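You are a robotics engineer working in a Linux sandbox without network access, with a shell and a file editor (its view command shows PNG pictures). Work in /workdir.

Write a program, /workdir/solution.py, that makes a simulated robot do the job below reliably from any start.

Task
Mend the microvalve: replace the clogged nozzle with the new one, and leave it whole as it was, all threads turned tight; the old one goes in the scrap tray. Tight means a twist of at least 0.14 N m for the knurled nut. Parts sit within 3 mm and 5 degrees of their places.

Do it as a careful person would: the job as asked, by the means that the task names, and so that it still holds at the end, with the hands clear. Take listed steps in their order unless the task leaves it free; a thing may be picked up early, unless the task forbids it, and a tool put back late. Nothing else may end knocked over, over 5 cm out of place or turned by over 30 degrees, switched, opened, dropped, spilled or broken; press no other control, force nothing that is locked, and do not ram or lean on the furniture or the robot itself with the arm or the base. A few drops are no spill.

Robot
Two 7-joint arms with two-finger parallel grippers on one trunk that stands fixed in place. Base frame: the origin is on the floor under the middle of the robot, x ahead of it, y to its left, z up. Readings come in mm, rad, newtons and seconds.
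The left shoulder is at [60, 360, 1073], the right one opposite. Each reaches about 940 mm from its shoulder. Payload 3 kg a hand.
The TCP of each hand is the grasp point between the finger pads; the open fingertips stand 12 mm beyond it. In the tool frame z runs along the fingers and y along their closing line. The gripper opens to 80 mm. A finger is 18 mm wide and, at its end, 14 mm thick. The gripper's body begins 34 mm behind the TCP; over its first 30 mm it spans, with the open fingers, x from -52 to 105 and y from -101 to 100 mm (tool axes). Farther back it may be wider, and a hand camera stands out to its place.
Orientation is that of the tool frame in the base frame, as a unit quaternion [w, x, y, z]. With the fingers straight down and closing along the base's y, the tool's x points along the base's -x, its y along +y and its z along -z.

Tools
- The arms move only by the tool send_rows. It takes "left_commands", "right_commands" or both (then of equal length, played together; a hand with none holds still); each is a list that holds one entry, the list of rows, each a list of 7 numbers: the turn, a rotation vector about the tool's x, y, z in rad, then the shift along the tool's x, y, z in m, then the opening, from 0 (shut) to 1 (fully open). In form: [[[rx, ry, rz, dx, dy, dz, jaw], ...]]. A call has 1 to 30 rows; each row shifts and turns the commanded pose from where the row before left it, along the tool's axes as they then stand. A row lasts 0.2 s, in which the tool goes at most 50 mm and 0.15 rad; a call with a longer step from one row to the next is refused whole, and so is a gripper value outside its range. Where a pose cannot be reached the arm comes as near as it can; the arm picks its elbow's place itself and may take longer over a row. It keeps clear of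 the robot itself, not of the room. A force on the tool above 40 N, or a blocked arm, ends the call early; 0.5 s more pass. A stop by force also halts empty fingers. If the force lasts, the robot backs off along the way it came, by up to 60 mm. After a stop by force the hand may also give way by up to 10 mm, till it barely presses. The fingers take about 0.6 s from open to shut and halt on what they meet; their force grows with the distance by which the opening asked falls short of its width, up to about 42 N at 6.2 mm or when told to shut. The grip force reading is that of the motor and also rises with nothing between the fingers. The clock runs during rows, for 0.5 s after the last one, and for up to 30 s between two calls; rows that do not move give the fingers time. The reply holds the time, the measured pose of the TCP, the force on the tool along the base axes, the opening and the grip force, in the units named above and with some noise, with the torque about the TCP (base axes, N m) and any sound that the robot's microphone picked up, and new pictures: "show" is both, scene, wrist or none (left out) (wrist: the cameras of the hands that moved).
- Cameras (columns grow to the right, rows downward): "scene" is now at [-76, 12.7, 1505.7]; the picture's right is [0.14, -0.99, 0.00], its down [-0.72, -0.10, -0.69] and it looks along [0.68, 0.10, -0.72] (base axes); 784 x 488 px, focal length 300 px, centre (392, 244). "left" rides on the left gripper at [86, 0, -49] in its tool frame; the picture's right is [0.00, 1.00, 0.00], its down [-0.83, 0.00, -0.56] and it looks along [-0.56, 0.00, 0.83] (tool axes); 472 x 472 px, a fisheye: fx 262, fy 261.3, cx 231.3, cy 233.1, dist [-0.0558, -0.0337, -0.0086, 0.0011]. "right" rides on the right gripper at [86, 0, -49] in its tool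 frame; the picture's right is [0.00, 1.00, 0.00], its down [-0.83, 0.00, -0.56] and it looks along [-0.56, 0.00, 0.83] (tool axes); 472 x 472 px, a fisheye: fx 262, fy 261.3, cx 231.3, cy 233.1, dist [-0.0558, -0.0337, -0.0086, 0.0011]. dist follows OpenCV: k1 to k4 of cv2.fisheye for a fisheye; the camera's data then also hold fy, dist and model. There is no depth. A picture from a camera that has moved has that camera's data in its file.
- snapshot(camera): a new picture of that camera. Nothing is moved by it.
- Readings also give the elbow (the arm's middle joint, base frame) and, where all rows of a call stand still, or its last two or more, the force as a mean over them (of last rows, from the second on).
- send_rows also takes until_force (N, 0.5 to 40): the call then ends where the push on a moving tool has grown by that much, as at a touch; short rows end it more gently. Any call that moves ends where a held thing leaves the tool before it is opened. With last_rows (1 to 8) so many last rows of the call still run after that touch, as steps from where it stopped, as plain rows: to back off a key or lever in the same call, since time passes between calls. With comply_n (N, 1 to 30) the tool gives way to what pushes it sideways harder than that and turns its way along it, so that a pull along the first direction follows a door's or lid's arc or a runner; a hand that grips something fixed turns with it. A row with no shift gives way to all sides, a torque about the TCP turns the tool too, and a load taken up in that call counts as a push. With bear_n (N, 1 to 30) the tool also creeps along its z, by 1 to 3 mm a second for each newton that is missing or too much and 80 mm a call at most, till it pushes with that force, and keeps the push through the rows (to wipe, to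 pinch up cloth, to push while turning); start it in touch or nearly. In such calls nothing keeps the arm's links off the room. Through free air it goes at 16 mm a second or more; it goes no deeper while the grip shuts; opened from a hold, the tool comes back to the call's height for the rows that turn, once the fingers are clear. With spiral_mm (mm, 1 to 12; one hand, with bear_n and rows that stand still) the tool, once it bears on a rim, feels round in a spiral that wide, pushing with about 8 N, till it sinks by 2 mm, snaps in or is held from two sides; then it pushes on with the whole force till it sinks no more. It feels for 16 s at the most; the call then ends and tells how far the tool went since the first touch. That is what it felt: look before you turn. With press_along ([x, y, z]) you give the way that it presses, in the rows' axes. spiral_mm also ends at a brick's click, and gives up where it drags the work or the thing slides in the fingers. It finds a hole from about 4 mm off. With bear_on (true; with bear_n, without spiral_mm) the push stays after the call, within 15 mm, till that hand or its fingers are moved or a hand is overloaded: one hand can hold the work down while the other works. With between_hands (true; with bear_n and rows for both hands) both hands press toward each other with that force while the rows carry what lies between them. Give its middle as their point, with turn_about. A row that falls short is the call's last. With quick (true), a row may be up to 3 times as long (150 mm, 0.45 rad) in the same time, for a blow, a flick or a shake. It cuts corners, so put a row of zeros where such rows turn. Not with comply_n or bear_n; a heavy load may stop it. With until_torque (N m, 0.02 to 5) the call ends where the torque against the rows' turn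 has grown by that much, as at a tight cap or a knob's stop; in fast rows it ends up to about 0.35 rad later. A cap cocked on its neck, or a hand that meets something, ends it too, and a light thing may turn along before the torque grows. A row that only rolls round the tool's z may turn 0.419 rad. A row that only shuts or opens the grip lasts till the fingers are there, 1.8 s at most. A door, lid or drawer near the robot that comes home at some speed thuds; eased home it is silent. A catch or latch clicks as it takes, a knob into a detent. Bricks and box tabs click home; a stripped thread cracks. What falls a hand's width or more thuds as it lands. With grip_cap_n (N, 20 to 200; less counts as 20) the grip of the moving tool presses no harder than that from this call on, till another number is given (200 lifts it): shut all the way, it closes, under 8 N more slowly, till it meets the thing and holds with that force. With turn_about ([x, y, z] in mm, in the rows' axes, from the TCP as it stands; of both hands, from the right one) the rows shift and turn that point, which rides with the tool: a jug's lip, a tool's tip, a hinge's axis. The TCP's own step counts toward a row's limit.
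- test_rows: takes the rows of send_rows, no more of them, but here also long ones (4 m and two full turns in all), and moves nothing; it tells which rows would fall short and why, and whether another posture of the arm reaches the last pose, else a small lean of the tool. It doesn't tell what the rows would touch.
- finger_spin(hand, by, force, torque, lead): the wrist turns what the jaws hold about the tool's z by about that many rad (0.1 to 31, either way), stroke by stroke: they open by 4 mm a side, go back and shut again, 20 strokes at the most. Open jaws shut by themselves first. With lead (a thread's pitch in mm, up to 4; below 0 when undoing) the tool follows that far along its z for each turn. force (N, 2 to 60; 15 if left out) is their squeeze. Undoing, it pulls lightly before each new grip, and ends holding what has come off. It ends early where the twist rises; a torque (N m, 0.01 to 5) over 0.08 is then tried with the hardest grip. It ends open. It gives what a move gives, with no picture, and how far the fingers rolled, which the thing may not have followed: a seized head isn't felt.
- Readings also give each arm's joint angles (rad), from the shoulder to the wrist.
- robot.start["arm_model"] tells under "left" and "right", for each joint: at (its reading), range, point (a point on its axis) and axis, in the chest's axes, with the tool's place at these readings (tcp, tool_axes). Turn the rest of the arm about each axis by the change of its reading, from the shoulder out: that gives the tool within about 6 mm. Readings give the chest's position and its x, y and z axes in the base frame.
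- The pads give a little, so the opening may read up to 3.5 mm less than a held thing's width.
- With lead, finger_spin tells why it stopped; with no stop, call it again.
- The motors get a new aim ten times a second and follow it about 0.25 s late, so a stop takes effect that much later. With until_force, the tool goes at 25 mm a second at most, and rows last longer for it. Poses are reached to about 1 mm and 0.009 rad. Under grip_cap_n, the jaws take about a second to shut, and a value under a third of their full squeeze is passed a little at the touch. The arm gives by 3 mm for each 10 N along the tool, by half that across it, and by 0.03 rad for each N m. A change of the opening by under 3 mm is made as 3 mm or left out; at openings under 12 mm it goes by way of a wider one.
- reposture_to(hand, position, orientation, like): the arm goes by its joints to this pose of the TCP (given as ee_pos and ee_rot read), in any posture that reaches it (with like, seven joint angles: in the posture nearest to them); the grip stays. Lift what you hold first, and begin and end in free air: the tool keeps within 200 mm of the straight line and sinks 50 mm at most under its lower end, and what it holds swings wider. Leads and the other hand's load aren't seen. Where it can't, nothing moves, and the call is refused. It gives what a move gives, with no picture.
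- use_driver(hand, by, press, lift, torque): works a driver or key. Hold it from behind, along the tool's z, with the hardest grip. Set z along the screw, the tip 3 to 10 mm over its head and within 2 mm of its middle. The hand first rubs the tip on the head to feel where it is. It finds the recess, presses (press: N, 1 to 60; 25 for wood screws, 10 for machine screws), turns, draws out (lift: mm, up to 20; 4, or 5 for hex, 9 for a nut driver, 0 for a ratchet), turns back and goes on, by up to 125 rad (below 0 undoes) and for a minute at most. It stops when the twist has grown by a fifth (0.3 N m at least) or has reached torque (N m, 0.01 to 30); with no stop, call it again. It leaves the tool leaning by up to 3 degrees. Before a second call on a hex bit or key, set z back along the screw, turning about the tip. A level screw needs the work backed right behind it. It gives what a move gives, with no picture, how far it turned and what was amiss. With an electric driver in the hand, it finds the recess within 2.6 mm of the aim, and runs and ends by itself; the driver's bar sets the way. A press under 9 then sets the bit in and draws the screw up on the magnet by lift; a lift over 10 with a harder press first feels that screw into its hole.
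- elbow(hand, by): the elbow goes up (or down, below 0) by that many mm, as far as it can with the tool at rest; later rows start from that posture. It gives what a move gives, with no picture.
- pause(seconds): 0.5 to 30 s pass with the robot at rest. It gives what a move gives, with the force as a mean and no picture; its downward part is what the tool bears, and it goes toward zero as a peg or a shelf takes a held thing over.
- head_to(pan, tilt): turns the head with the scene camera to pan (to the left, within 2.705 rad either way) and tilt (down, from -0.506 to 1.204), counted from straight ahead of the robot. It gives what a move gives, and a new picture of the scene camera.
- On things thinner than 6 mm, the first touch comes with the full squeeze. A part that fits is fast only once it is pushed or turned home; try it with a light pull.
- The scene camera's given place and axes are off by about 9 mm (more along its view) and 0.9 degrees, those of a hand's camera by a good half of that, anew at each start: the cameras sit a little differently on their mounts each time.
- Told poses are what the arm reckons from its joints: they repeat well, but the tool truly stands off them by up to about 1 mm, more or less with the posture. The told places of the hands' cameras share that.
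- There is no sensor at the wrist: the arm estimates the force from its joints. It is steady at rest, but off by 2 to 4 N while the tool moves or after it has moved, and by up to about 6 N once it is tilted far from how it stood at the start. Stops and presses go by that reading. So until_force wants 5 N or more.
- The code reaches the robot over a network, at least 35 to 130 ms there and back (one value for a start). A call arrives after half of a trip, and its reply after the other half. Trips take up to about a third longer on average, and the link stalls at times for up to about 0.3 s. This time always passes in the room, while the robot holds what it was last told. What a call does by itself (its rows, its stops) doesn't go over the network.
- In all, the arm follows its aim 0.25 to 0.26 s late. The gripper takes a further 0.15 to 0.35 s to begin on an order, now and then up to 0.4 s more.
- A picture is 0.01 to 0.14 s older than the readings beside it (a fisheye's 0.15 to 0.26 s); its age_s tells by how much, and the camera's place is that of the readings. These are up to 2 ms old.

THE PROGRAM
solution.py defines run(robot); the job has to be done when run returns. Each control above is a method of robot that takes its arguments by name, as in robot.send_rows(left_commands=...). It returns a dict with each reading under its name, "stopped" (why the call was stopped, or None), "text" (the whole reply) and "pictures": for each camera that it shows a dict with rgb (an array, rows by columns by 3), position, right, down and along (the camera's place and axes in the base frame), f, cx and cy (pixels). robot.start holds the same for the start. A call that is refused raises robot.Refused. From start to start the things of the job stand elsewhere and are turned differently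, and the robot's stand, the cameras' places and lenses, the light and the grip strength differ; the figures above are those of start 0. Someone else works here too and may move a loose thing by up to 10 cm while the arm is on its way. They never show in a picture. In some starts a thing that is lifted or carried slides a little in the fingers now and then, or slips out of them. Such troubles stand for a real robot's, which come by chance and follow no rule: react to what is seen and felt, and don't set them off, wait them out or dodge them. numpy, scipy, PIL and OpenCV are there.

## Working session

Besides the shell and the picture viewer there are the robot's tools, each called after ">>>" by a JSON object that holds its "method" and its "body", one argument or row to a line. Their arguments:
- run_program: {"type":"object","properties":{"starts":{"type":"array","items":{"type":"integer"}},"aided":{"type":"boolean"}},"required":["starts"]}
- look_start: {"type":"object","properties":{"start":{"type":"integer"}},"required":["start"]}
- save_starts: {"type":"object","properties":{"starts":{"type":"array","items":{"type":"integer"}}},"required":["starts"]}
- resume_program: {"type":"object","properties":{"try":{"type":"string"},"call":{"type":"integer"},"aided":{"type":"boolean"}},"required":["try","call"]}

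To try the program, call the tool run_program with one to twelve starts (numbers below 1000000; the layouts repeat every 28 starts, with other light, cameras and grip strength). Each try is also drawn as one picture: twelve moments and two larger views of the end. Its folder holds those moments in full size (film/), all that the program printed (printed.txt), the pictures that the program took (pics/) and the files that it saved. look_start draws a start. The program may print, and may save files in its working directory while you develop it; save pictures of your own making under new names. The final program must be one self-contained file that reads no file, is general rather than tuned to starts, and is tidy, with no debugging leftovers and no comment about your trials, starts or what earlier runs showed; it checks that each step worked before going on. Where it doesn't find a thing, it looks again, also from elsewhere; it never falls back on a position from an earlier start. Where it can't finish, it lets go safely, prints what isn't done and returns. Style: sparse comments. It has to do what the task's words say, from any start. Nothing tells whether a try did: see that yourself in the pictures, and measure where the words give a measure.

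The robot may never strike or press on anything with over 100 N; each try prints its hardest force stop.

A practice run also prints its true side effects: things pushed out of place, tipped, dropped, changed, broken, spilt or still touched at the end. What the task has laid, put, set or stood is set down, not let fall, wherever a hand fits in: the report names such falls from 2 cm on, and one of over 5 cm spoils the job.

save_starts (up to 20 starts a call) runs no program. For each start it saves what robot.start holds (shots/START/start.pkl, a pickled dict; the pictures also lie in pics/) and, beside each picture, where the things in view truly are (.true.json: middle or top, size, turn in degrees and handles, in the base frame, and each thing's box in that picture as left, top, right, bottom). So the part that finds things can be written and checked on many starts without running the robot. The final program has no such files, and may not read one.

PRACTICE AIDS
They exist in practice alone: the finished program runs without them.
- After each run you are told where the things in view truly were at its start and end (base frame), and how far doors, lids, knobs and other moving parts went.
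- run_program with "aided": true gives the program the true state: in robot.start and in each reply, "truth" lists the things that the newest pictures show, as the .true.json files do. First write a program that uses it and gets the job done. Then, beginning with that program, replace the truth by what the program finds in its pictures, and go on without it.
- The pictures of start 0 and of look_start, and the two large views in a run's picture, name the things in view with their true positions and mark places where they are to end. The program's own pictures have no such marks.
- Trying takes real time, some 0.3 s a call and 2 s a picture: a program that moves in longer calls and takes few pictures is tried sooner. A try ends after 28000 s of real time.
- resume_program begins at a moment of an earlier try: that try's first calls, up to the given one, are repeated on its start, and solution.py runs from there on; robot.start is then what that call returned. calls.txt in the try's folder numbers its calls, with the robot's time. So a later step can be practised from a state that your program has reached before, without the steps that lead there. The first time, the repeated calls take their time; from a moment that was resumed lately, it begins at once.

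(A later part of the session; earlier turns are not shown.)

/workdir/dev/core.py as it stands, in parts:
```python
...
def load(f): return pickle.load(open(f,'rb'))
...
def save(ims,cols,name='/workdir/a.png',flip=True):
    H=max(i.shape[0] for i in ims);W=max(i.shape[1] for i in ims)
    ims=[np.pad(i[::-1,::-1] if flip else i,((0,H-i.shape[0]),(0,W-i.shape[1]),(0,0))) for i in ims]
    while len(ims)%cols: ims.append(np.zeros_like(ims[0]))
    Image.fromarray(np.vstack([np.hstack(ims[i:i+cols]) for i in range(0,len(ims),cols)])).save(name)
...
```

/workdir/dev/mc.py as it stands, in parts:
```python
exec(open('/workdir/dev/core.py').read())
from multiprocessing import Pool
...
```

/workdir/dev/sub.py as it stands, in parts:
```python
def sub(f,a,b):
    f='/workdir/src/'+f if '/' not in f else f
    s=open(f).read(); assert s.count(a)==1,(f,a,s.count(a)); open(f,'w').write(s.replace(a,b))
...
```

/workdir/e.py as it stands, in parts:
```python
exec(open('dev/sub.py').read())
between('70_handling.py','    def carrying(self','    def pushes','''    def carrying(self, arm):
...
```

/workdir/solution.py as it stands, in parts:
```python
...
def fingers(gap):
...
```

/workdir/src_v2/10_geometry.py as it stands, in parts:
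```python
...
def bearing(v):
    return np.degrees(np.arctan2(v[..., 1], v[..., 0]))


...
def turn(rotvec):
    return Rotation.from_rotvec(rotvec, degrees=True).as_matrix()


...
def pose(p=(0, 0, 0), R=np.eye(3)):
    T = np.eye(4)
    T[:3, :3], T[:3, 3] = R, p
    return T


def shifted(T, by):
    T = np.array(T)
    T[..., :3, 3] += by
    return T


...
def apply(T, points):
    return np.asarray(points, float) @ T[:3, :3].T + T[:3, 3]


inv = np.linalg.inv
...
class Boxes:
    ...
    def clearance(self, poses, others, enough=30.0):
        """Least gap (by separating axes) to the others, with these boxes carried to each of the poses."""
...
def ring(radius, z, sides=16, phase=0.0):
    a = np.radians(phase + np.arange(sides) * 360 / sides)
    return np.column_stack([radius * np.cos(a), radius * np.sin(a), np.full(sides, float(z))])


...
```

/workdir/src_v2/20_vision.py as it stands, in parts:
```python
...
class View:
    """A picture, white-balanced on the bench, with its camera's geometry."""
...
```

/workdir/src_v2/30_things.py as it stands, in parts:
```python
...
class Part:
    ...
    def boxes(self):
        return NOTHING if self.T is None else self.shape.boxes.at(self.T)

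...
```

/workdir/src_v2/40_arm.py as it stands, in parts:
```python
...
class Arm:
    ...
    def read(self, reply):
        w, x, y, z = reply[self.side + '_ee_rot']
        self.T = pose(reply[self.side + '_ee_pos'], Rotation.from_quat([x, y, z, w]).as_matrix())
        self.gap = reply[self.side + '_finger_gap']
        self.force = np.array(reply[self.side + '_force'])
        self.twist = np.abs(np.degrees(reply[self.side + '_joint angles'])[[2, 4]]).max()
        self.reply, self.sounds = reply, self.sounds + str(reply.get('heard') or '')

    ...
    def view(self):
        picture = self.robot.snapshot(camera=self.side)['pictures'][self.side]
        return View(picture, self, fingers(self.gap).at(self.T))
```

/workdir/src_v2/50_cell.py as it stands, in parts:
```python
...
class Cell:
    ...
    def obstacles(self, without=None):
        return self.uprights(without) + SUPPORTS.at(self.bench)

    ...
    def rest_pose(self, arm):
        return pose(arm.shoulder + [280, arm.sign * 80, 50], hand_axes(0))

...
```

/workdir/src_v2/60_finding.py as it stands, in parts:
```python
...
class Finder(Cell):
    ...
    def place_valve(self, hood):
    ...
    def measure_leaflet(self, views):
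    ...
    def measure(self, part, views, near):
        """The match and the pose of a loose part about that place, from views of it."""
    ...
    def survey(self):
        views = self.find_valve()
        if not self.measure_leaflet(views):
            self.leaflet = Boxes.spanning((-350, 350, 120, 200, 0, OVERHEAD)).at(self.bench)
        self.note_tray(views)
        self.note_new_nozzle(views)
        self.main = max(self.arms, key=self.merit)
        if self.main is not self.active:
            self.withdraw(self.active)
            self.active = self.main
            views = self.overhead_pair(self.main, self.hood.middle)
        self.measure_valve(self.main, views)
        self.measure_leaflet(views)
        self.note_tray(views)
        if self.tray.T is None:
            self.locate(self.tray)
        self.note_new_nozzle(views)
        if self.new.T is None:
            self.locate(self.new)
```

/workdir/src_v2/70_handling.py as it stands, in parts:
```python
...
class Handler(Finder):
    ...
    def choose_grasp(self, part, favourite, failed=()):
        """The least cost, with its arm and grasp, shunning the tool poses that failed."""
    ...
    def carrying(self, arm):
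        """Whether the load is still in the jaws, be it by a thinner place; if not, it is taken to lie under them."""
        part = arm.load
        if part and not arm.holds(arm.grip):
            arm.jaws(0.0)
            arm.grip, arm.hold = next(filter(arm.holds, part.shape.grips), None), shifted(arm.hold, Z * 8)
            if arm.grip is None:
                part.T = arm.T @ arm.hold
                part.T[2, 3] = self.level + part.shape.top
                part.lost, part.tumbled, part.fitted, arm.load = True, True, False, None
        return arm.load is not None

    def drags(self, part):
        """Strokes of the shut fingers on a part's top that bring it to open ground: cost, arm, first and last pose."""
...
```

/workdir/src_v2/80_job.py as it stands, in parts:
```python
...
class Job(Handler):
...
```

View /workdir/a.png

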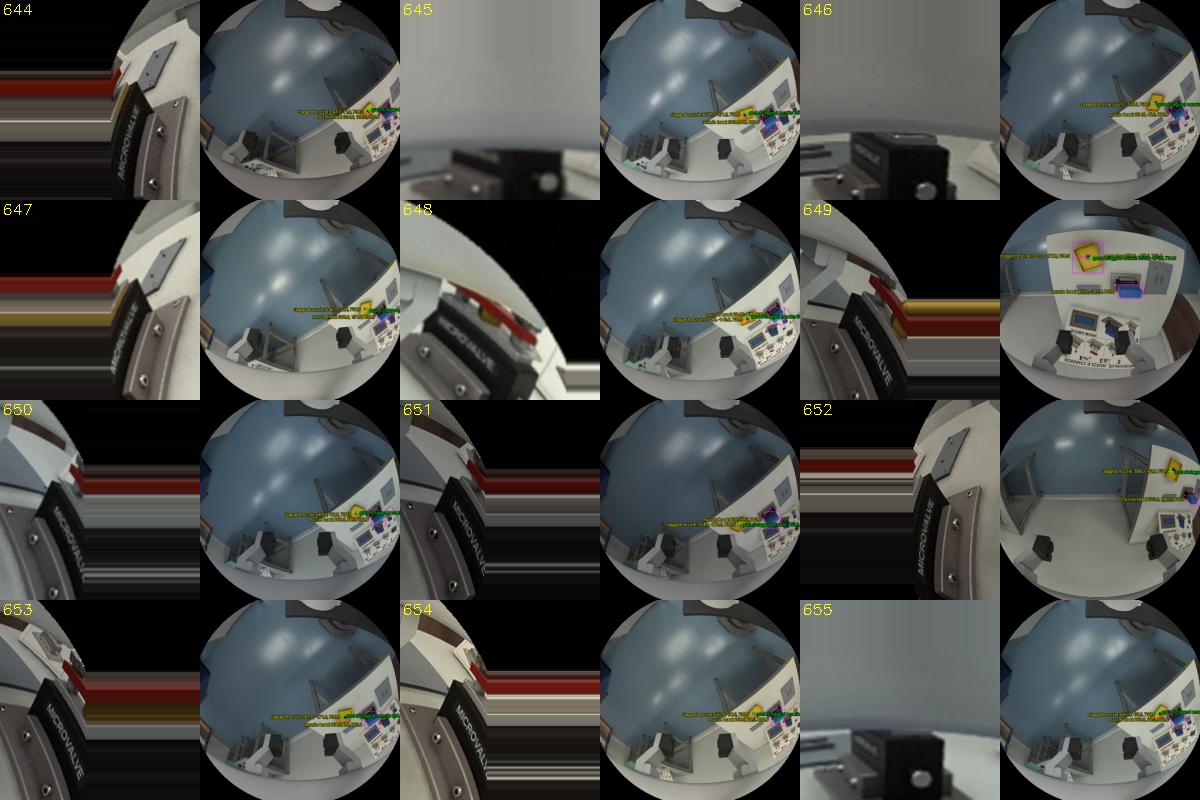

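```bash
cd /workdir; cat > dev/ends.py <<'E'
"""ends.py RUN: for each start, the valve just before the hood goes on, and the end view."""
import sys,glob,json,numpy as np,cv2
from PIL import Image
exec(open('/workdir/dev/core.py').read())
run=sys.argv[1]; tiles=[]
for d in sorted(glob.glob('/workdir/runs/%s_start*'%run)):
    s=d.split('start')[-1]
    pics=sorted((f for f in glob.glob(d+'/pics/*.png') if 'scene' not in f), key=lambda f:int(f.split('/')[-1].split('_')[0]))
    def blue(f):
        a=np.array(Image.open(f).convert('RGB')).astype(int); return np.mean(a[...,2]>1.5*a[...,0]+10)
    k=max(i for i,f in enumerate(pics) if blue(f)>0.1 and i<len(pics)-1)
    a=np.array(Image.open(pics[k]).convert('RGB'))[::-1,::-1][190:390,136:336]
    e=np.array(Image.open(sorted(glob.glob(d+'/film/*.png'))[-1]).convert('RGB'))
    H,W=e.shape[:2]; e=cv2.resize(e[int(.15*H):int(.8*H),int(.25*W):int(.25*W)+int(.65*H)],(200,200),interpolation=cv2.INTER_AREA)
    t=np.hstack([(255*(a/255.)**.7).astype(np.uint8),e]).copy(); cv2.putText(t,s,(2,14),0,.5,(255,255,0),1); tiles.append(t)
save(tiles,3,flip=False)
E
python3 dev/ends.py 061
```

```text
Traceback (most recent call last):
  File "/workdir/dev/ends.py", line 11, in <module>
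    k=max(i for i,f in enumerate(pics) if blue(f)>0.1 and i<len(pics)-1)
ValueError: max() iterable argument is empty
```

View /workdir/a.png

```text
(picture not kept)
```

```bash
cd /workdir; python3 - <<'E'
s=open('dev/ends.py').read()
s=s.replace("k=max(i for i,f in enumerate(pics) if blue(f)>0.1 and i<len(pics)-1)","k=max(range(len(pics)-4,len(pics)-1),key=lambda i:blue(pics[i]))")
s=s.replace("[190:390,136:336]","[130:380,111:361]; a=cv2.resize(a,(200,200),interpolation=cv2.INTER_AREA)")
open('dev/ends.py','w').write(s)
E
python3 dev/ends.py 061
```

```text
(no output)
```

View /workdir/a.png

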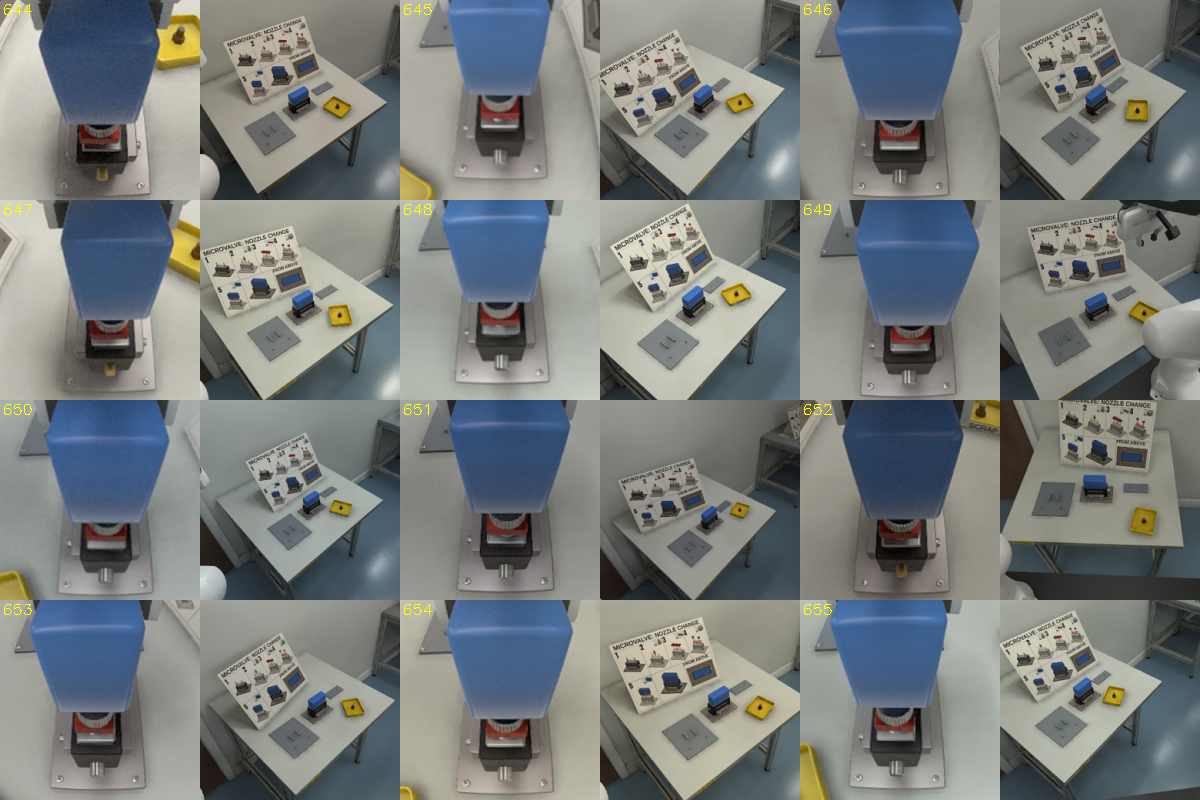

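```bash
cd /workdir; python3 - <<'E'
import glob,re,collections
n=0;c=collections.Counter();direct=[]
for f in sorted(glob.glob('runs/0[345]*/trace.txt')):
    t=open(f).read()
    if 'DROP' in t or '> take_off hood' not in t or 'snap_on_hood' not in t: continue
    n+=1
    m=re.search(r'> take_off clogged nozzle(.*?)> put_on new',t,re.S)
    if m:
        s=m.group(1)
        if 'STOP' in s or 'thud' in s or 'LOST' in s:
            c['old slip']+=1
            lines=[re.sub(' +',' ',l)[:130] for l in s.split('\n') if re.search('STOP|thud|in_tray|set_down',l)]
            print(f.split('/')[1],*lines,sep='\n   ')
print(n,c)
E
```

```text
042_start396
    374 HEARD thud
    374 STOP <[112.3 -53.7 127.9] h-160 p0> j50 gap0.0 f[ 0.1 -1.2 0. ] stopped in row 5 (right hand): the held thing left thud
    388 in_tray -> False 
    412 > set_down R <[176.5 -85.5 22.1] h105 p-0>
    427 in_tray -> True 
136 Counter({'old slip': 1})
```

```bash
cd /workdir; python3 - <<'E'
exec(open('dev/sub.py').read())
sub('src/70_handling.py',"""            if arm.grip is None:
                part.T = arm.T @ arm.hold
""","""            if arm.grip is None:
                print(f'The {part.name} slipped out of the fingers.')
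                part.T = arm.T @ arm.hold
""")
sub('src/60_finding.py',"""        if not self.measure_leaflet(views):
""","""        if not self.measure_leaflet(views):  # until it is seen, keep out of the space behind the valve
""")
E
cat dev/sub.py; dev/build.sh; diff solution.py runs/061_start644/solution.py
```

```text
def sub(f,a,b):
    f='/workdir/src/'+f if '/' not in f else f
    s=open(f).read(); assert s.count(a)==1,(f,a,s.count(a)); open(f,'w').write(s.replace(a,b))
def between(f,a,b,new):
    f='/workdir/src/'+f if '/' not in f else f
    s=open(f).read(); assert s.count(a)==1,(f,a,s.count(a)); i=s.index(a); j=s.index(b,i+1) if b else len(s); open(f,'w').write(s[:i]+new+s[j:])
1914 solution.py
1223c1223
<         if not self.measure_leaflet(views):  # until it is seen, keep out of the space behind the valve
---
>         if not self.measure_leaflet(views):
1415d1414
<                 print(f'The {part.name} slipped out of the fingers.')
```

>>> {"method": "run_program", "body": {
  "starts": [656,657,658,659,660,661,662,663,664,665,666,667],
  "aided": false
}}

```text
start 656: the program ran to its end; ended at 850 s after 357 calls; force stops 0; side effects: none; picture: runs/062_start656/film.png
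truly, at the start (base frame, mm): nozzle middle [679.0, 234.0, 734.0], turned 129.0 degrees; nozzle hood middle [624.0, 186.0, 802.0], turned -45.0 degrees; scrap top [598.0, 16.0, 724.0], turned 177.0 degrees; scrap tray middle [598.0, 16.0, 731.0], turned 177.0 degrees
truly, at the end (base frame, mm): nozzle hood middle [624.0, 186.0, 802.0], turned -45.0 degrees; clogged nozzle middle [599.0, 17.0, 738.0], turned -60.0 degrees; scrap top [598.0, 16.0, 724.0], turned 177.0 degrees

start 657: the program ran to its end; ended at 846 s after 335 calls; force stops 0; side effects: none; picture: runs/062_start657/film.png
truly, at the start (base frame, mm): nozzle middle [731.0, -88.0, 734.0], turned 126.0 degrees; nozzle hood middle [660.0, 9.0, 802.0], turned -45.0 degrees; scrap top [609.0, -156.0, 724.0], turned -30.0 degrees; scrap tray middle [609.0, -156.0, 731.0], turned -30.0 degrees; leaflet middle [796.0, 195.0, 853.0], turned -45.0 degrees
truly, at the end (base frame, mm): nozzle hood middle [660.0, 9.0, 802.0], turned -45.0 degrees; clogged nozzle middle [611.0, -158.0, 738.0], turned -60.0 degrees; scrap top [609.0, -156.0, 724.0], turned -30.0 degrees
truly, parts that move: door lever turns from 0 (shut) to 40 (open) degrees: -0 at the start, -0 to -0 on the way, -0 at the end

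start 658: the program ran to its end; ended at 922 s after 392 calls; force stops 0; side effects: none; picture: runs/062_start658/film.png
truly, at the start (base frame, mm): nozzle middle [599.0, 233.0, 740.0], turned -77.0 degrees; nozzle hood middle [695.0, 115.0, 802.0], turned -45.0 degrees; scrap top [657.0, -78.0, 724.0], turned -53.0 degrees; scrap tray middle [657.0, -78.0, 731.0], turned -53.0 degrees; leaflet middle [803.0, 335.0, 853.0], turned -53.0 degrees
truly, at the end (base frame, mm): nozzle hood middle [695.0, 115.0, 802.0], turned -45.0 degrees; clogged nozzle middle [658.0, -79.0, 738.0], turned -60.0 degrees; scrap top [657.0, -78.0, 724.0], turned -53.0 degrees
The new nozzle slipped out of the fingers.
The new nozzle slipped out of the fingers.

start 659: the program ran to its end; ended at 859 s after 355 calls; force stops 0; side effects: none; picture: runs/062_start659/film.png
truly, at the start (base frame, mm): nozzle middle [550.0, -124.0, 734.0], turned 62.0 degrees; nozzle hood middle [660.0, 9.0, 802.0], turned -45.0 degrees; scrap top [692.0, -149.0, 724.0], turned -13.0 degrees; scrap tray middle [692.0, -149.0, 731.0], turned -13.0 degrees; leaflet middle [862.0, 130.0, 853.0], turned -55.0 degrees
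truly, at the end (base frame, mm): nozzle middle [660.0, 10.0, 800.0], turned 135.0 degrees; nozzle hood middle [660.0, 9.0, 802.0], turned -45.0 degrees; clogged nozzle middle [696.0, -150.0, 738.0], turned -60.0 degrees; scrap top [692.0, -149.0, 724.0], turned -13.0 degrees
truly, parts that move: door lever turns from 0 (shut) to 40 (open) degrees: -0 at the start, -0 to -0 on the way, -0 at the end

start 660: the program ran to its end; ended at 844 s after 344 calls; force stops 0; side effects: none; picture: runs/062_start660/film.png
truly, at the start (base frame, mm): nozzle middle [746.0, 12.0, 740.0], turned 171.0 degrees; nozzle hood middle [589.0, 80.0, 802.0], turned -45.0 degrees; scrap top [560.0, -80.0, 724.0], turned -29.0 degrees; leaflet middle [712.0, 311.0, 853.0], turned -48.0 degrees; scrap tray middle [560.0, -80.0, 731.0], turned -29.0 degrees
truly, at the end (base frame, mm): nozzle middle [589.0, 80.0, 800.0], turned -105.0 degrees; nozzle hood middle [589.0, 80.0, 802.0], turned -45.0 degrees; clogged nozzle middle [563.0, -82.0, 738.0], turned -60.0 degrees; scrap top [560.0, -80.0, 724.0], turned -29.0 degrees

start 661: the program ran to its end; ended at 839 s after 354 calls; force stops 0; side effects: none; picture: runs/062_start661/film.png
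truly, at the start (base frame, mm): nozzle middle [397.0, 42.0, 734.0], turned 84.0 degrees; nozzle hood middle [473.0, 90.0, 802.0], turned -90.0 degrees; scrap top [385.0, -96.0, 724.0], turned -68.0 degrees; leaflet middle [725.0, -15.0, 853.0], turned -103.0 degrees; scrap tray middle [385.0, -96.0, 731.0], turned -68.0 degrees
truly, at the end (base frame, mm): nozzle hood middle [473.0, 90.0, 802.0], turned -90.0 degrees; clogged nozzle middle [384.0, -66.0, 738.0], turned -99.0 degrees; scrap top [385.0, -96.0, 724.0], turned -68.0 degrees

start 662: the program ran to its end; ended at 825 s after 336 calls; force stops 0; side effects: none; picture: runs/062_start662/film.png
truly, at the start (base frame, mm): nozzle middle [745.0, 165.0, 734.0], turned -9.0 degrees; nozzle hood middle [660.0, 80.0, 802.0], turned -45.0 degrees; scrap top [703.0, -68.0, 724.0], turned -158.0 degrees; scrap tray middle [703.0, -68.0, 731.0], turned -158.0 degrees; leaflet middle [853.0, 280.0, 853.0], turned -36.0 degrees
truly, at the end (base frame, mm): nozzle hood middle [660.0, 80.0, 802.0], turned -45.0 degrees; clogged nozzle middle [705.0, -69.0, 738.0], turned -60.0 degrees; scrap top [703.0, -68.0, 724.0], turned -158.0 degrees

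start 663: the program ran to its end; ended at 859 s after 358 calls; force stops 0; side effects: none; picture: runs/062_start663/film.png
truly, at the start (base frame, mm): nozzle middle [740.0, 71.0, 734.0], turned 55.0 degrees; nozzle hood middle [660.0, 9.0, 802.0], turned -45.0 degrees; scrap top [691.0, -154.0, 724.0], turned 110.0 degrees; scrap tray middle [691.0, -154.0, 731.0], turned 110.0 degrees; leaflet middle [893.0, 127.0, 853.0], turned -50.0 degrees
truly, at the end (base frame, mm): nozzle middle [660.0, 9.0, 800.0], turned 75.0 degrees; nozzle hood middle [660.0, 9.0, 802.0], turned -45.0 degrees; clogged nozzle middle [693.0, -156.0, 738.0], turned -60.0 degrees; scrap top [691.0, -154.0, 724.0], turned 110.0 degrees
truly, parts that move: door lever turns from 0 (shut) to 40 (open) degrees: -0 at the start, -0 to -0 on the way, -0 at the end

start 664: the program ran to its end; ended at 901 s after 383 calls; force stops 0; side effects: none; picture: runs/062_start664/film.png
truly, at the start (base frame, mm): nozzle middle [466.0, 121.0, 728.0], turned -165.0 degrees; nozzle hood middle [523.0, 40.0, 802.0], turned -90.0 degrees; scrap top [389.0, -117.0, 724.0], turned -69.0 degrees; leaflet middle [723.0, 2.0, 853.0], turned -97.0 degrees; scrap tray middle [389.0, -117.0, 731.0], turned -69.0 degrees
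truly, at the end (base frame, mm): nozzle middle [523.0, 41.0, 800.0], turned 150.0 degrees; nozzle hood middle [523.0, 40.0, 802.0], turned -90.0 degrees; clogged nozzle middle [389.0, -117.0, 738.0], turned -90.0 degrees; scrap top [389.0, -117.0, 724.0], turned -69.0 degrees

start 665: the program ran to its end; ended at 1088 s after 489 calls; force stops 0; side effects: none; picture: runs/062_start665/film.png
truly, at the start (base frame, mm): nozzle middle [679.0, 73.0, 730.0], turned -119.0 degrees; nozzle hood middle [766.0, 45.0, 802.0], turned -45.0 degrees; scrap top [830.0, -150.0, 724.0], turned -29.0 degrees; scrap tray middle [830.0, -150.0, 731.0], turned -29.0 degrees; leaflet middle [1012.0, 193.0, 853.0], turned -55.0 degrees
truly, at the end (base frame, mm): heater plate middle [766.0, 45.0, 800.0], turned -46.0 degrees; nozzle hood middle [766.0, 45.0, 802.0], turned -45.0 degrees; knurled nut middle [745.0, 66.0, 812.0], turned 165.0 degrees; clogged nozzle middle [832.0, -151.0, 738.0], turned -105.0 degrees; scrap top [830.0, -150.0, 724.0], turned -29.0 degrees
The new nozzle slipped out of the fingers.
The heater plate slipped out of the fingers.

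start 666: the program ran to its end; ended at 859 s after 350 calls; force stops 0; side effects: none; picture: runs/062_start666/film.png
truly, at the start (base frame, mm): nozzle middle [608.0, -39.0, 734.0], turned 6.0 degrees; nozzle hood middle [523.0, 40.0, 802.0], turned -90.0 degrees; scrap top [435.0, -155.0, 724.0], turned -124.0 degrees; scrap tray middle [435.0, -155.0, 731.0], turned -124.0 degrees; leaflet middle [769.0, -2.0, 853.0], turned -91.0 degrees
truly, at the end (base frame, mm): nozzle middle [523.0, 41.0, 800.0], turned 29.0 degrees; nozzle hood middle [523.0, 40.0, 802.0], turned -90.0 degrees; clogged nozzle middle [437.0, -155.0, 738.0], turned -105.0 degrees; scrap top [435.0, -155.0, 724.0], turned -124.0 degrees

start 667: the program ran to its end; ended at 871 s after 356 calls; force stops 0; side effects: none; picture: runs/062_start667/film.png
truly, at the start (base frame, mm): nozzle middle [799.0, 54.0, 734.0], turned -45.0 degrees; nozzle hood middle [624.0, 45.0, 802.0], turned -45.0 degrees; scrap top [548.0, -108.0, 724.0], turned -47.0 degrees; scrap tray middle [548.0, -108.0, 731.0], turned -47.0 degrees; leaflet middle [882.0, 217.0, 853.0], turned -57.0 degrees
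truly, at the end (base frame, mm): nozzle middle [625.0, 45.0, 800.0], turned 16.0 degrees; nozzle hood middle [624.0, 45.0, 802.0], turned -45.0 degrees; clogged nozzle middle [549.0, -108.0, 738.0], turned -60.0 degrees; scrap top [548.0, -108.0, 724.0], turned -47.0 degrees
```

```bash
cd /workdir; python3 dev/ends.py 062
```

```text
(no output)
```

View /workdir/a.png

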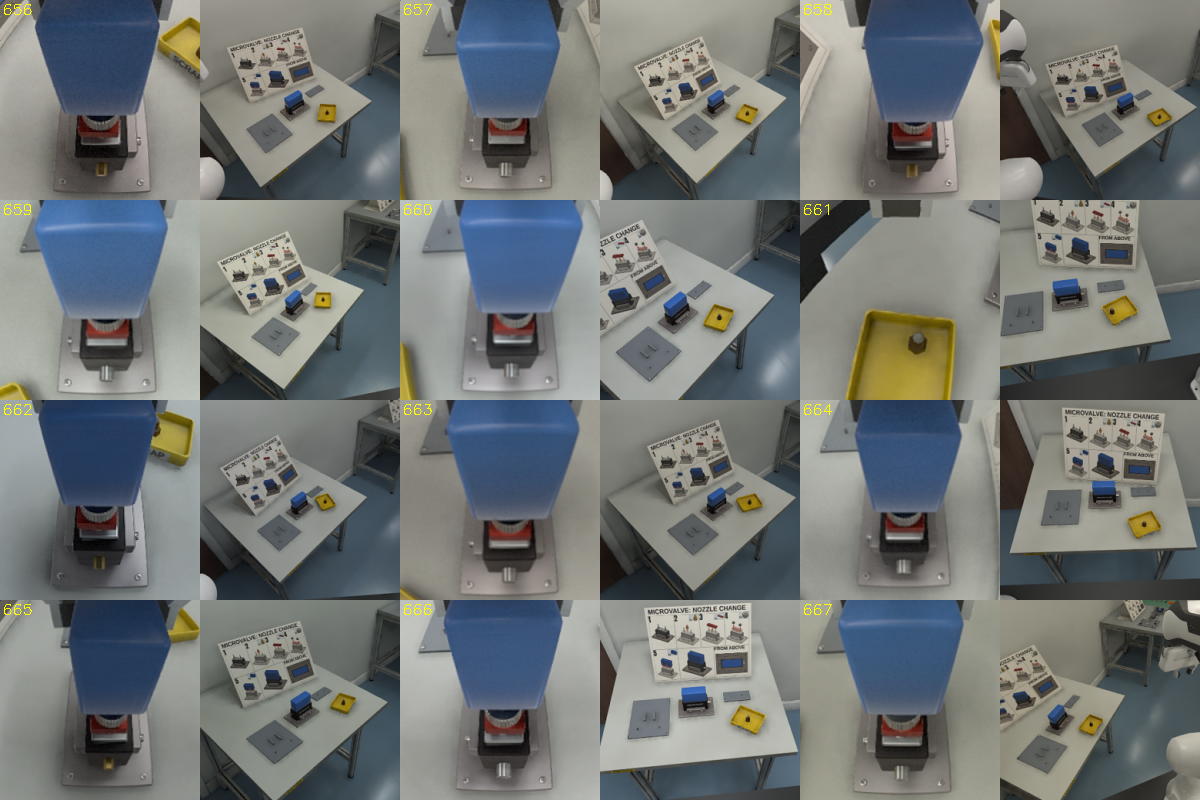

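>>> {"method": "run_program", "body": {
  "starts": [668,669,670,671,672,673,674,675,676,677,678,679],
  "aided": false
}}

```text
start 668: the program ran to its end; ended at 847 s after 352 calls; force stops 0; side effects: none; picture: runs/063_start668/film.png
truly, at the start (base frame, mm): nozzle middle [645.0, 30.0, 734.0], turned -106.0 degrees; nozzle hood middle [523.0, 40.0, 802.0], turned -90.0 degrees; scrap top [392.0, -115.0, 724.0], turned -29.0 degrees; leaflet middle [798.0, 89.0, 853.0], turned -90.0 degrees; scrap tray middle [392.0, -115.0, 731.0], turned -29.0 degrees
truly, at the end (base frame, mm): nozzle middle [523.0, 40.0, 800.0], turned -30.0 degrees; nozzle hood middle [523.0, 40.0, 802.0], turned -90.0 degrees; clogged nozzle middle [391.0, -116.0, 738.0], turned -90.0 degrees; scrap top [392.0, -115.0, 724.0], turned -29.0 degrees

start 669: the program ran to its end; ended at 844 s after 347 calls; force stops 0; side effects: none; picture: runs/063_start669/film.png
truly, at the start (base frame, mm): nozzle middle [558.0, -23.0, 734.0], turned -75.0 degrees; nozzle hood middle [589.0, 80.0, 802.0], turned -45.0 degrees; scrap top [634.0, -91.0, 724.0], turned 41.0 degrees; leaflet middle [780.0, 230.0, 853.0], turned -36.0 degrees; scrap tray middle [634.0, -91.0, 731.0], turned 41.0 degrees
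truly, at the end (base frame, mm): nozzle middle [589.0, 80.0, 800.0], turned -45.0 degrees; nozzle hood middle [589.0, 80.0, 802.0], turned -45.0 degrees; clogged nozzle middle [636.0, -91.0, 738.0], turned -60.0 degrees; scrap top [634.0, -91.0, 724.0], turned 41.0 degrees

start 670: the program ran to its end; ended at 901 s after 360 calls; force stops 0; side effects: none; picture: runs/063_start670/film.png
truly, at the start (base frame, mm): nozzle middle [667.0, 114.0, 742.0], turned 29.0 degrees; nozzle hood middle [695.0, 45.0, 802.0], turned -45.0 degrees; scrap top [598.0, -37.0, 724.0], turned -39.0 degrees; leaflet middle [864.0, 248.0, 853.0], turned -65.0 degrees; scrap tray middle [598.0, -37.0, 731.0], turned -39.0 degrees
truly, at the end (base frame, mm): nozzle middle [695.0, 45.0, 800.0], turned 75.0 degrees; nozzle hood middle [695.0, 45.0, 802.0], turned -45.0 degrees; clogged nozzle middle [599.0, -38.0, 738.0], turned -45.0 degrees; scrap top [598.0, -37.0, 724.0], turned -39.0 degrees

start 671: the program ran to its end; ended at 891 s after 361 calls; force stops 0; side effects: none; picture: runs/063_start671/film.png
truly, at the start (base frame, mm): nozzle middle [863.0, -112.0, 734.0], turned 50.0 degrees; nozzle hood middle [660.0, 80.0, 802.0], turned -45.0 degrees; scrap top [688.0, -80.0, 724.0], turned 102.0 degrees; scrap tray middle [688.0, -80.0, 731.0], turned 102.0 degrees; leaflet middle [881.0, 245.0, 853.0], turned -41.0 degrees
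truly, at the end (base frame, mm): nozzle middle [660.0, 80.0, 800.0], turned 75.0 degrees; nozzle hood middle [660.0, 80.0, 802.0], turned -45.0 degrees; clogged nozzle middle [689.0, -81.0, 738.0], turned -60.0 degrees; scrap top [688.0, -80.0, 724.0], turned 102.0 degrees

start 672: the program ran to its end; ended at 805 s after 332 calls; force stops 0; side effects: none; picture: runs/063_start672/film.png
truly, at the start (base frame, mm): nozzle middle [753.0, 30.0, 734.0], turned -81.0 degrees; nozzle hood middle [624.0, 186.0, 802.0], turned -45.0 degrees; scrap top [639.0, 12.0, 724.0], turned 57.0 degrees; scrap tray middle [639.0, 12.0, 731.0], turned 57.0 degrees; leaflet middle [837.0, 326.0, 853.0], turned -47.0 degrees
truly, at the end (base frame, mm): nozzle hood middle [624.0, 186.0, 802.0], turned -45.0 degrees; clogged nozzle middle [640.0, 12.0, 738.0], turned -60.0 degrees; scrap top [639.0, 12.0, 724.0], turned 57.0 degrees

start 673: the program ran to its end; ended at 1013 s after 425 calls; force stops 0; side effects: none; picture: runs/063_start673/film.png
truly, at the start (base frame, mm): nozzle middle [580.0, -13.0, 728.0], turned 165.0 degrees; nozzle hood middle [660.0, 9.0, 802.0], turned -45.0 degrees; scrap top [656.0, -159.0, 724.0], turned 111.0 degrees; leaflet middle [736.0, 216.0, 853.0], turned -45.0 degrees; scrap tray middle [656.0, -159.0, 731.0], turned 111.0 degrees
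truly, at the end (base frame, mm): nozzle middle [660.0, 10.0, 800.0], turned -105.0 degrees; nozzle hood middle [660.0, 9.0, 802.0], turned -45.0 degrees; clogged nozzle middle [683.0, -178.0, 738.0], turned -53.0 degrees; scrap top [656.0, -159.0, 724.0], turned 111.0 degrees
truly, parts that move: door lever turns from 0 (shut) to 40 (open) degrees: -0 at the start, -0 to -0 on the way, -0 at the end
The nut slipped out of the fingers.

start 674: the program ran to its end; ended at 968 s after 418 calls; force stops 0; side effects: none; picture: runs/063_start674/film.png
truly, at the start (base frame, mm): nozzle middle [671.0, 99.0, 728.0], turned -103.0 degrees; nozzle hood middle [624.0, 45.0, 802.0], turned -45.0 degrees; scrap top [593.0, -126.0, 724.0], turned -8.0 degrees; scrap tray middle [593.0, -126.0, 731.0], turned -8.0 degrees; leaflet middle [830.0, 124.0, 853.0], turned -47.0 degrees
truly, at the end (base frame, mm): nozzle hood middle [624.0, 45.0, 802.0], turned -45.0 degrees; clogged nozzle middle [591.0, -127.0, 738.0], turned -60.0 degrees; scrap top [593.0, -126.0, 724.0], turned -8.0 degrees; door lever middle [573.0, 801.0, 1021.0], turned to -0.0 degrees (shut 0.0, open 40.0)
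truly, parts that move: door lever turns from 0 (shut) to 40 (open) degrees: -0 at the start, -0 to -0 on the way, -0 at the end
The heater plate slipped out of the fingers.

start 675: the program ran to its end; ended at 870 s after 365 calls; force stops 0; side effects: none; picture: runs/063_start675/film.png
truly, at the start (base frame, mm): nozzle middle [812.0, 137.0, 734.0], turned -149.0 degrees; nozzle hood middle [660.0, 151.0, 802.0], turned -45.0 degrees; scrap top [644.0, -12.0, 724.0], turned 12.0 degrees; scrap tray middle [644.0, -12.0, 731.0], turned 12.0 degrees; leaflet middle [800.0, 370.0, 853.0], turned -55.0 degrees
truly, at the end (base frame, mm): nozzle hood middle [660.0, 151.0, 802.0], turned -45.0 degrees; clogged nozzle middle [645.0, -12.0, 738.0], turned -60.0 degrees; scrap top [644.0, -12.0, 724.0], turned 12.0 degrees

start 676: the program ran to its end; ended at 889 s after 366 calls; force stops 0; side effects: none; picture: runs/063_start676/film.png
truly, at the start (base frame, mm): nozzle middle [504.0, 57.0, 737.0], turned -12.0 degrees; nozzle hood middle [624.0, 45.0, 802.0], turned -45.0 degrees; scrap top [689.0, -137.0, 724.0], turned -69.0 degrees; scrap tray middle [689.0, -137.0, 731.0], turned -69.0 degrees; leaflet middle [854.0, 140.0, 853.0], turned -44.0 degrees
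truly, at the end (base frame, mm): nozzle middle [624.0, 45.0, 800.0], turned 14.0 degrees; nozzle hood middle [624.0, 45.0, 802.0], turned -45.0 degrees; clogged nozzle middle [693.0, -138.0, 738.0], turned -60.0 degrees; scrap top [689.0, -137.0, 724.0], turned -69.0 degrees

start 677: the program ran to its end; ended at 865 s after 343 calls; force stops 0; side effects: none; picture: runs/063_start677/film.png
truly, at the start (base frame, mm): nozzle middle [574.0, -402.0, 734.0], turned -37.0 degrees; nozzle hood middle [473.0, -310.0, 802.0], turned -90.0 degrees; scrap top [355.0, -475.0, 724.0], turned 20.0 degrees; scrap tray middle [355.0, -475.0, 731.0], turned 20.0 degrees; leaflet middle [756.0, -403.0, 853.0], turned -107.0 degrees
truly, at the end (base frame, mm): nozzle middle [473.0, -310.0, 800.0], turned 30.0 degrees; nozzle hood middle [473.0, -310.0, 802.0], turned -90.0 degrees; clogged nozzle middle [356.0, -475.0, 738.0], turned -120.0 degrees; scrap top [355.0, -475.0, 724.0], turned 20.0 degrees; scrap tray middle [355.0, -475.0, 731.0], turned 20.0 degrees

start 678: the program ran to its end; ended at 467 s after 197 calls; force stops 0; side effects: none; picture: runs/063_start678/film.png
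truly, at the start (base frame, mm): nozzle middle [797.0, -152.0, 734.0], turned -69.0 degrees; nozzle hood middle [660.0, 80.0, 802.0], turned -45.0 degrees; scrap top [662.0, -81.0, 724.0], turned -110.0 degrees; scrap tray middle [662.0, -81.0, 731.0], turned -110.0 degrees; leaflet middle [854.0, 220.0, 853.0], turned -41.0 degrees
truly, at the end (base frame, mm): 
The heater plate slipped out of the fingers.
Stopped: the heater plate could not be picked up. Not done: take the heater plate off, scrap the clogged nozzle, seat the new nozzle, put the heater plate back, screw the second nut on tight, screw the first nut on tight, snap the hood on, check the scrap tray

start 679: the program ran to its end; ended at 880 s after 358 calls; force stops 0; side effects: none; picture: runs/063_start679/film.png
truly, at the start (base frame, mm): nozzle middle [872.0, -193.0, 734.0], turned -121.0 degrees; nozzle hood middle [660.0, 9.0, 802.0], turned -45.0 degrees; scrap top [753.0, -179.0, 724.0], turned -32.0 degrees; scrap tray middle [753.0, -179.0, 731.0], turned -32.0 degrees; leaflet middle [807.0, 242.0, 853.0], turned -61.0 degrees
truly, at the end (base frame, mm): nozzle middle [660.0, 9.0, 800.0], turned -105.0 degrees; nozzle hood middle [660.0, 9.0, 802.0], turned -45.0 degrees; clogged nozzle middle [755.0, -179.0, 738.0], turned -60.0 degrees; scrap top [753.0, -179.0, 724.0], turned -32.0 degrees
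truly, parts that move: door lever turns from 0 (shut) to 40 (open) degrees: -0 at the start, -0 to -0 on the way, -0 at the end
```

```bash
cd /workdir; ls runs/063_start678/pics | grep png | tr '\n' ' '; echo; awk '{printf "%s:%s:%s ", $1,$2,$4}' runs/063_start678/calls.txt | cut -c1-6000 | tr ' ' '\n' | awk -F: '$1>=140' | tr '\n' ' '; python3 - <<'E'
import glob,numpy as np
from PIL import Image
exec(open('/workdir/dev/core.py').read())
pics=sorted(glob.glob('runs/063_start678/pics/*.png'),key=lambda f:int(f.split('/')[-1].split('_')[0]))
ims=[]
for f in pics[10:14]:
    a=np.array(Image.open(f).convert('RGB'))[::-1,::-1].copy(); cv2.putText(a,f.split('/')[-1],(2,14),0,.5,(255,255,0),1); ims.append(a)
save(ims,2,flip=False)
E
```

```text
000_left.png 000_right.png 000_scene.png 007_scene.png 009_left.png 012_left.png 019_right.png 022_right.png 026_right.png 031_right.png 035_right.png 039_right.png 066_right.png 115_right.png 160_right.png 177_right.png 180_right.png 184_right.png 187_right.png 190_right.png 193_right.png 197_right.png 200_right.png 203_right.png 206_right.png 210_right.png 213_right.png 216_right.png 219_right.png 222_right.png 226_right.png 229_right.png 232_right.png 
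140:366.4:send_rows 141:366.5:snapshot 142:366.9:test_rows 143:370.5:send_rows 144:370.7:snapshot 145:374.1:test_rows 146:375.9:send_rows 147:376.1:snapshot 148:376.4:test_rows 149:380.5:send_rows 150:380.6:snapshot 151:384.0:test_rows 152:385.9:send_rows 153:386.0:snapshot 154:386.4:test_rows 155:390.8:send_rows 156:390.9:snapshot 157:394.5:test_rows 158:396.3:send_rows 159:396.5:snapshot 160:396.8:test_rows 161:401.1:send_rows 162:401.2:snapshot 163:404.7:test_rows 164:406.6:send_rows 165:406.7:snapshot 166:407.1:test_rows 167:411.5:send_rows 168:411.6:snapshot 169:415.1:test_rows 170:416.9:send_rows 171:417.1:snapshot 172:417.4:test_rows 173:422.0:send_rows 174:422.2:snapshot 175:425.9:test_rows 176:427.8:send_rows 177:427.9:snapshot 178:428.3:test_rows 179:432.7:send_rows 180:432.9:snapshot 181:436.3:test_rows 182:438.2:send_rows 183:438.3:snapshot 184:438.6:test_rows 185:442.9:send_rows 186:443.0:snapshot 187:446.4:test_rows 188:448.3:send_rows 189:448.4:snapshot 190:448.8:test_rows 191:453.4:send_rows 192:453.6:snapshot 193:457.9:send_rows 194:459.3:send_rows 195:459.5:test_rows 196:465.7:send_rows 197:467.4:reposture_to 
```

View /workdir/a.png

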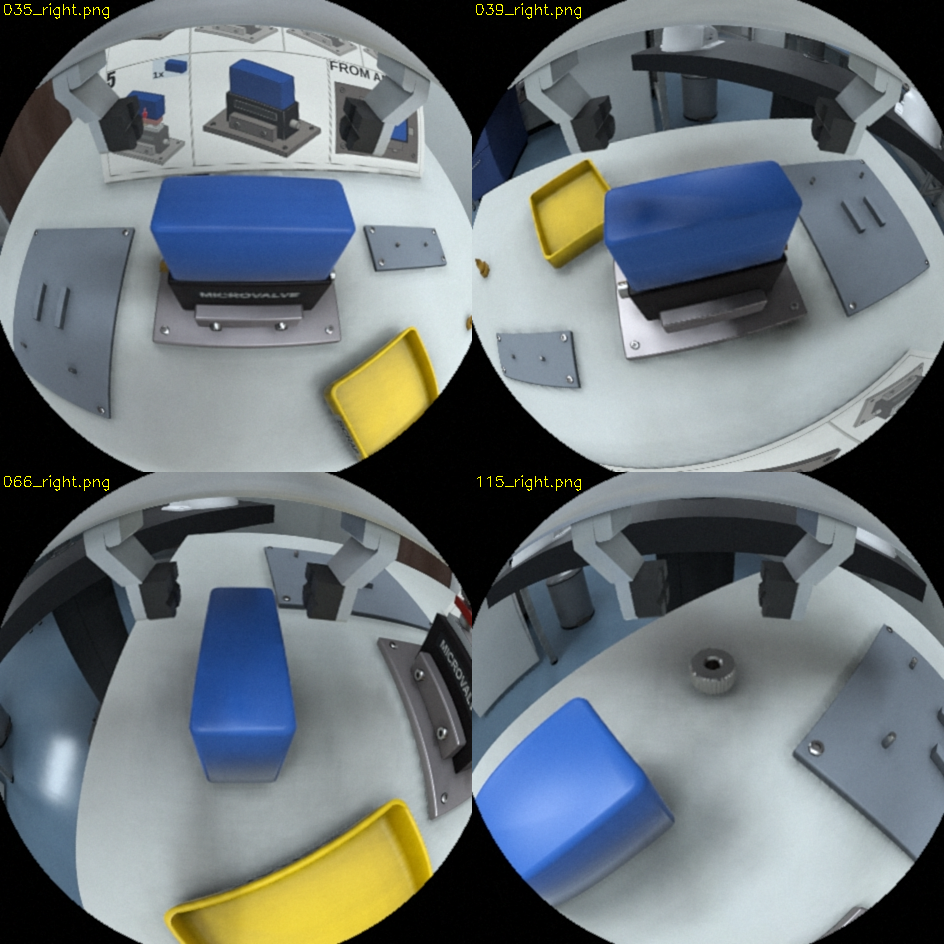

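```bash
cd /workdir; python3 - <<'E'
import glob,numpy as np
from PIL import Image
exec(open('/workdir/dev/core.py').read())
ims=[]
for n in (177,180,184,187):
    f='runs/063_start678/pics/%d_right.png'%n
    a=np.array(Image.open(f).convert('RGB'))[::-1,::-1].copy(); cv2.putText(a,f.split('/')[-1],(2,14),0,.5,(255,255,0),1); ims.append(a)
save(ims,2,flip=False)
E
sed -n '125,141p' runs/063_start678/calls.txt | tr '\n' ';'
```

```text
125 346.5 s snapshot;126 346.7 s test_rows;127 350.9 s send_rows;128 352.6 s send_rows;129 354.0 s send_rows;130 355.4 s send_rows;131 356.9 s send_rows;132 358.3 s send_rows;133 359.6 s send_rows;134 361.0 s send_rows;135 361.5 s test_rows;136 361.6 s test_rows;137 363.0 s send_rows;138 364.1 s send_rows;139 364.4 s test_rows;140 366.4 s send_rows;141 366.5 s snapshot;
```

View /workdir/a.png

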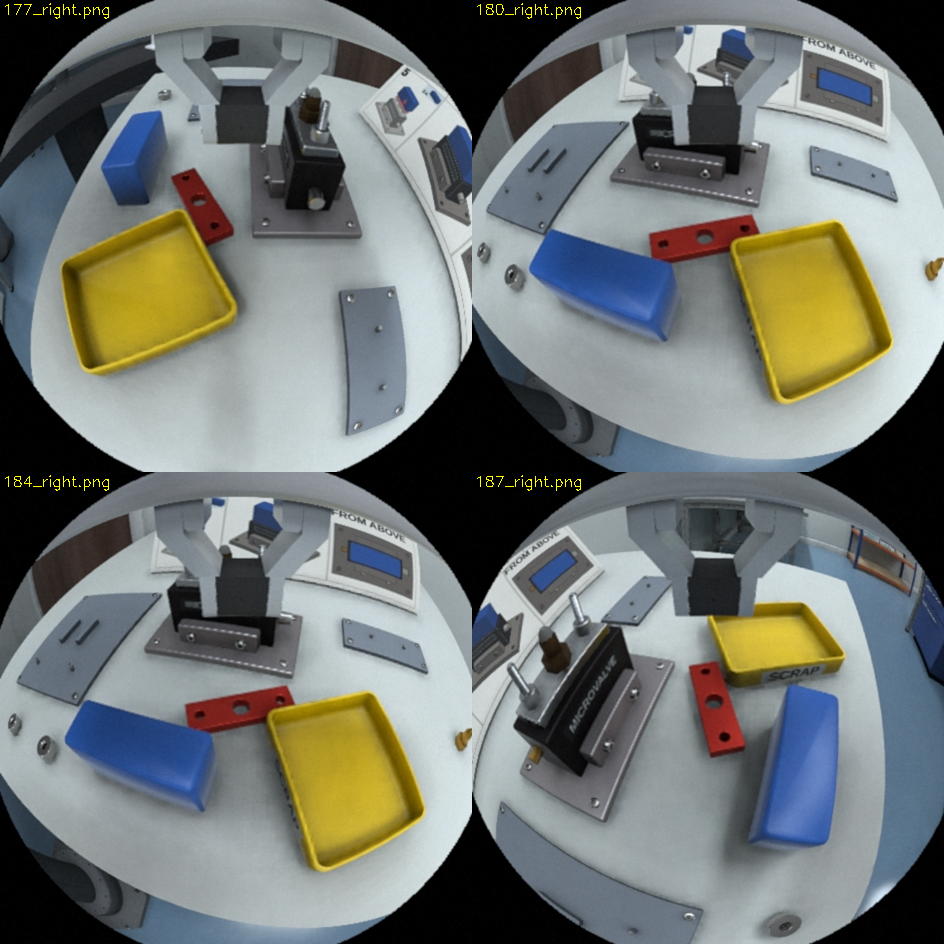

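```bash
cd /workdir; cat > /tmp/q3.py <<'E'
exec(open('/workdir/dev/core.py').read())
import json,time
def pv(n,side='right',run='063_start678'):
    f='/workdir/runs/%s/pics/%03d_%s.png'%(run,n,side); j=json.load(open(f[:-4]+'.json')); j['rgb']=np.array(Image.open(f).convert('RGB')); return View(j)
def scene():
    J=Job(FakeRobot); Arm.reaches=lambda s,st: True
    J.place_valve(pose([660,80,802],turn(Z*-45))); J.main=J.active=J.arms[1]
    for a in J.arms: a.calibrated=True; a.aim=a.T=J.rest_pose(a)
    J.measure_leaflet([pv(19),pv(22)])
    J.tray.T=pose([662,-81,731],turn(Z*-110)); J.new.T=pose([797,-152,734])
    vs=[pv(180),pv(187)]
    for p,near in ((J.hood,(-10,-135,23)),(J.plate,(20,-80,4))):
        p.fitted=False; p.T=None; m,p.T=J.measure(p,vs,apply(J.bench,near))
    for n,xy in zip(J.nuts,((-110,-170),(-130,-170))): n.fitted=False; n.T=J.bench@pose([*xy,7])
    return J
def show(J,T):
    T=inv(J.bench)@T
    if T[2,2]<-.5: return '<%s h%.0f p%.0f>'%(T[:3,3].round(),bearing(-T[:3,0]),np.degrees(np.arcsin(-T[2,0])))
    return '<%s y%.0f>'%(T[:3,3].round(),bearing(T[:3,0]))
if __name__=='__main__':
    J=scene()
    for p in J.parts: print(p.name,show(J,p.T))
    print(J.choose_grasp(J.plate,J.main)[:2])
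    d=sorted(J.drags(J.plate),key=lambda d:d[0]); print(len(d),[(round(c),a.side,show(J,s),show(J,e)) for c,a,s,e in d[:3]])
    H=J.hood.T; J.hood.T=None
    c,a,g=J.choose_grasp(J.plate,J.main); print('no hood',c,g and show(J,g.tool))
    d=sorted(J.drags(J.plate),key=lambda d:d[0]); print(len(d),[(round(c),a.side,show(J,s),show(J,e)) for c,a,s,e in d[:3]])
    J.hood.T=H
    c,a,g=J.choose_grasp(J.hood,J.main); print('hood',c,g and show(J,g.tool))
    part=J.plate; ob=J.obstacles(part)
    raised=shifted(part.T,Z*2)
    for way in ring(1,0,16):
        steps=np.arange(10,91,10)[:,None]*way
        print(round(bearing(way@J.bench[:3,:3])),part.shape.boxes.clearance(shifted([raised]*9,steps),ob).round().astype(int)[:6],end=' | ')
E
python3 /tmp/q3.py
```

```text
hood <[  -6. -154.   23.] y-0>
nut <[-110. -170.    7.] y0>
nut <[-130. -170.    7.] y0>
heater plate <[ 38. -88.   5.] y29>
clogged nozzle <[ 0.  0. 80.] y0>
new nozzle <[261. -67.  14.] y45>
scrap tray <[ 115. -112.   11.] y-65>
(inf, None)
0 []
no hood 50.948661551692425 <[  15. -110.   14.] h44 p10>
0 []
hood 1.7551314644636977 <[  -6. -154.   34.] h180 p-0>
45 [-7 -5 -2 -1 -4 -6] | 68 [-5 -3 -6 -6 -6 -6] | 90 [-2 -6 -6 -6 -6 -6] | 112 [-1 -5 -6 -6 -6 -6] | 135 [-1 -1 -6 -6 -6 -6] | 158 [-3  2  2 -2 -6 -6] | -180 [-6 -1  2  2  2  2] | -158 [-7 -5  2  2  1 -3] | -135 [ -7  -6  -1  -8 -11 -11] | -112 [ -7  -7  -8 -11 -11 -11] | -90 [ -7  -7 -10 -11 -11 -11] | -67 [ -7  -7  -8 -11 -11 -11] | -45 [-7 -7 -7 -7 -7 -7] | -22 [-7 -7 -7 -7 -7 -7] | 0 [-7 -7 -7 -7 -7 -4] | 23 [-7 -7 -7 -7 -7 -7] | 
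```

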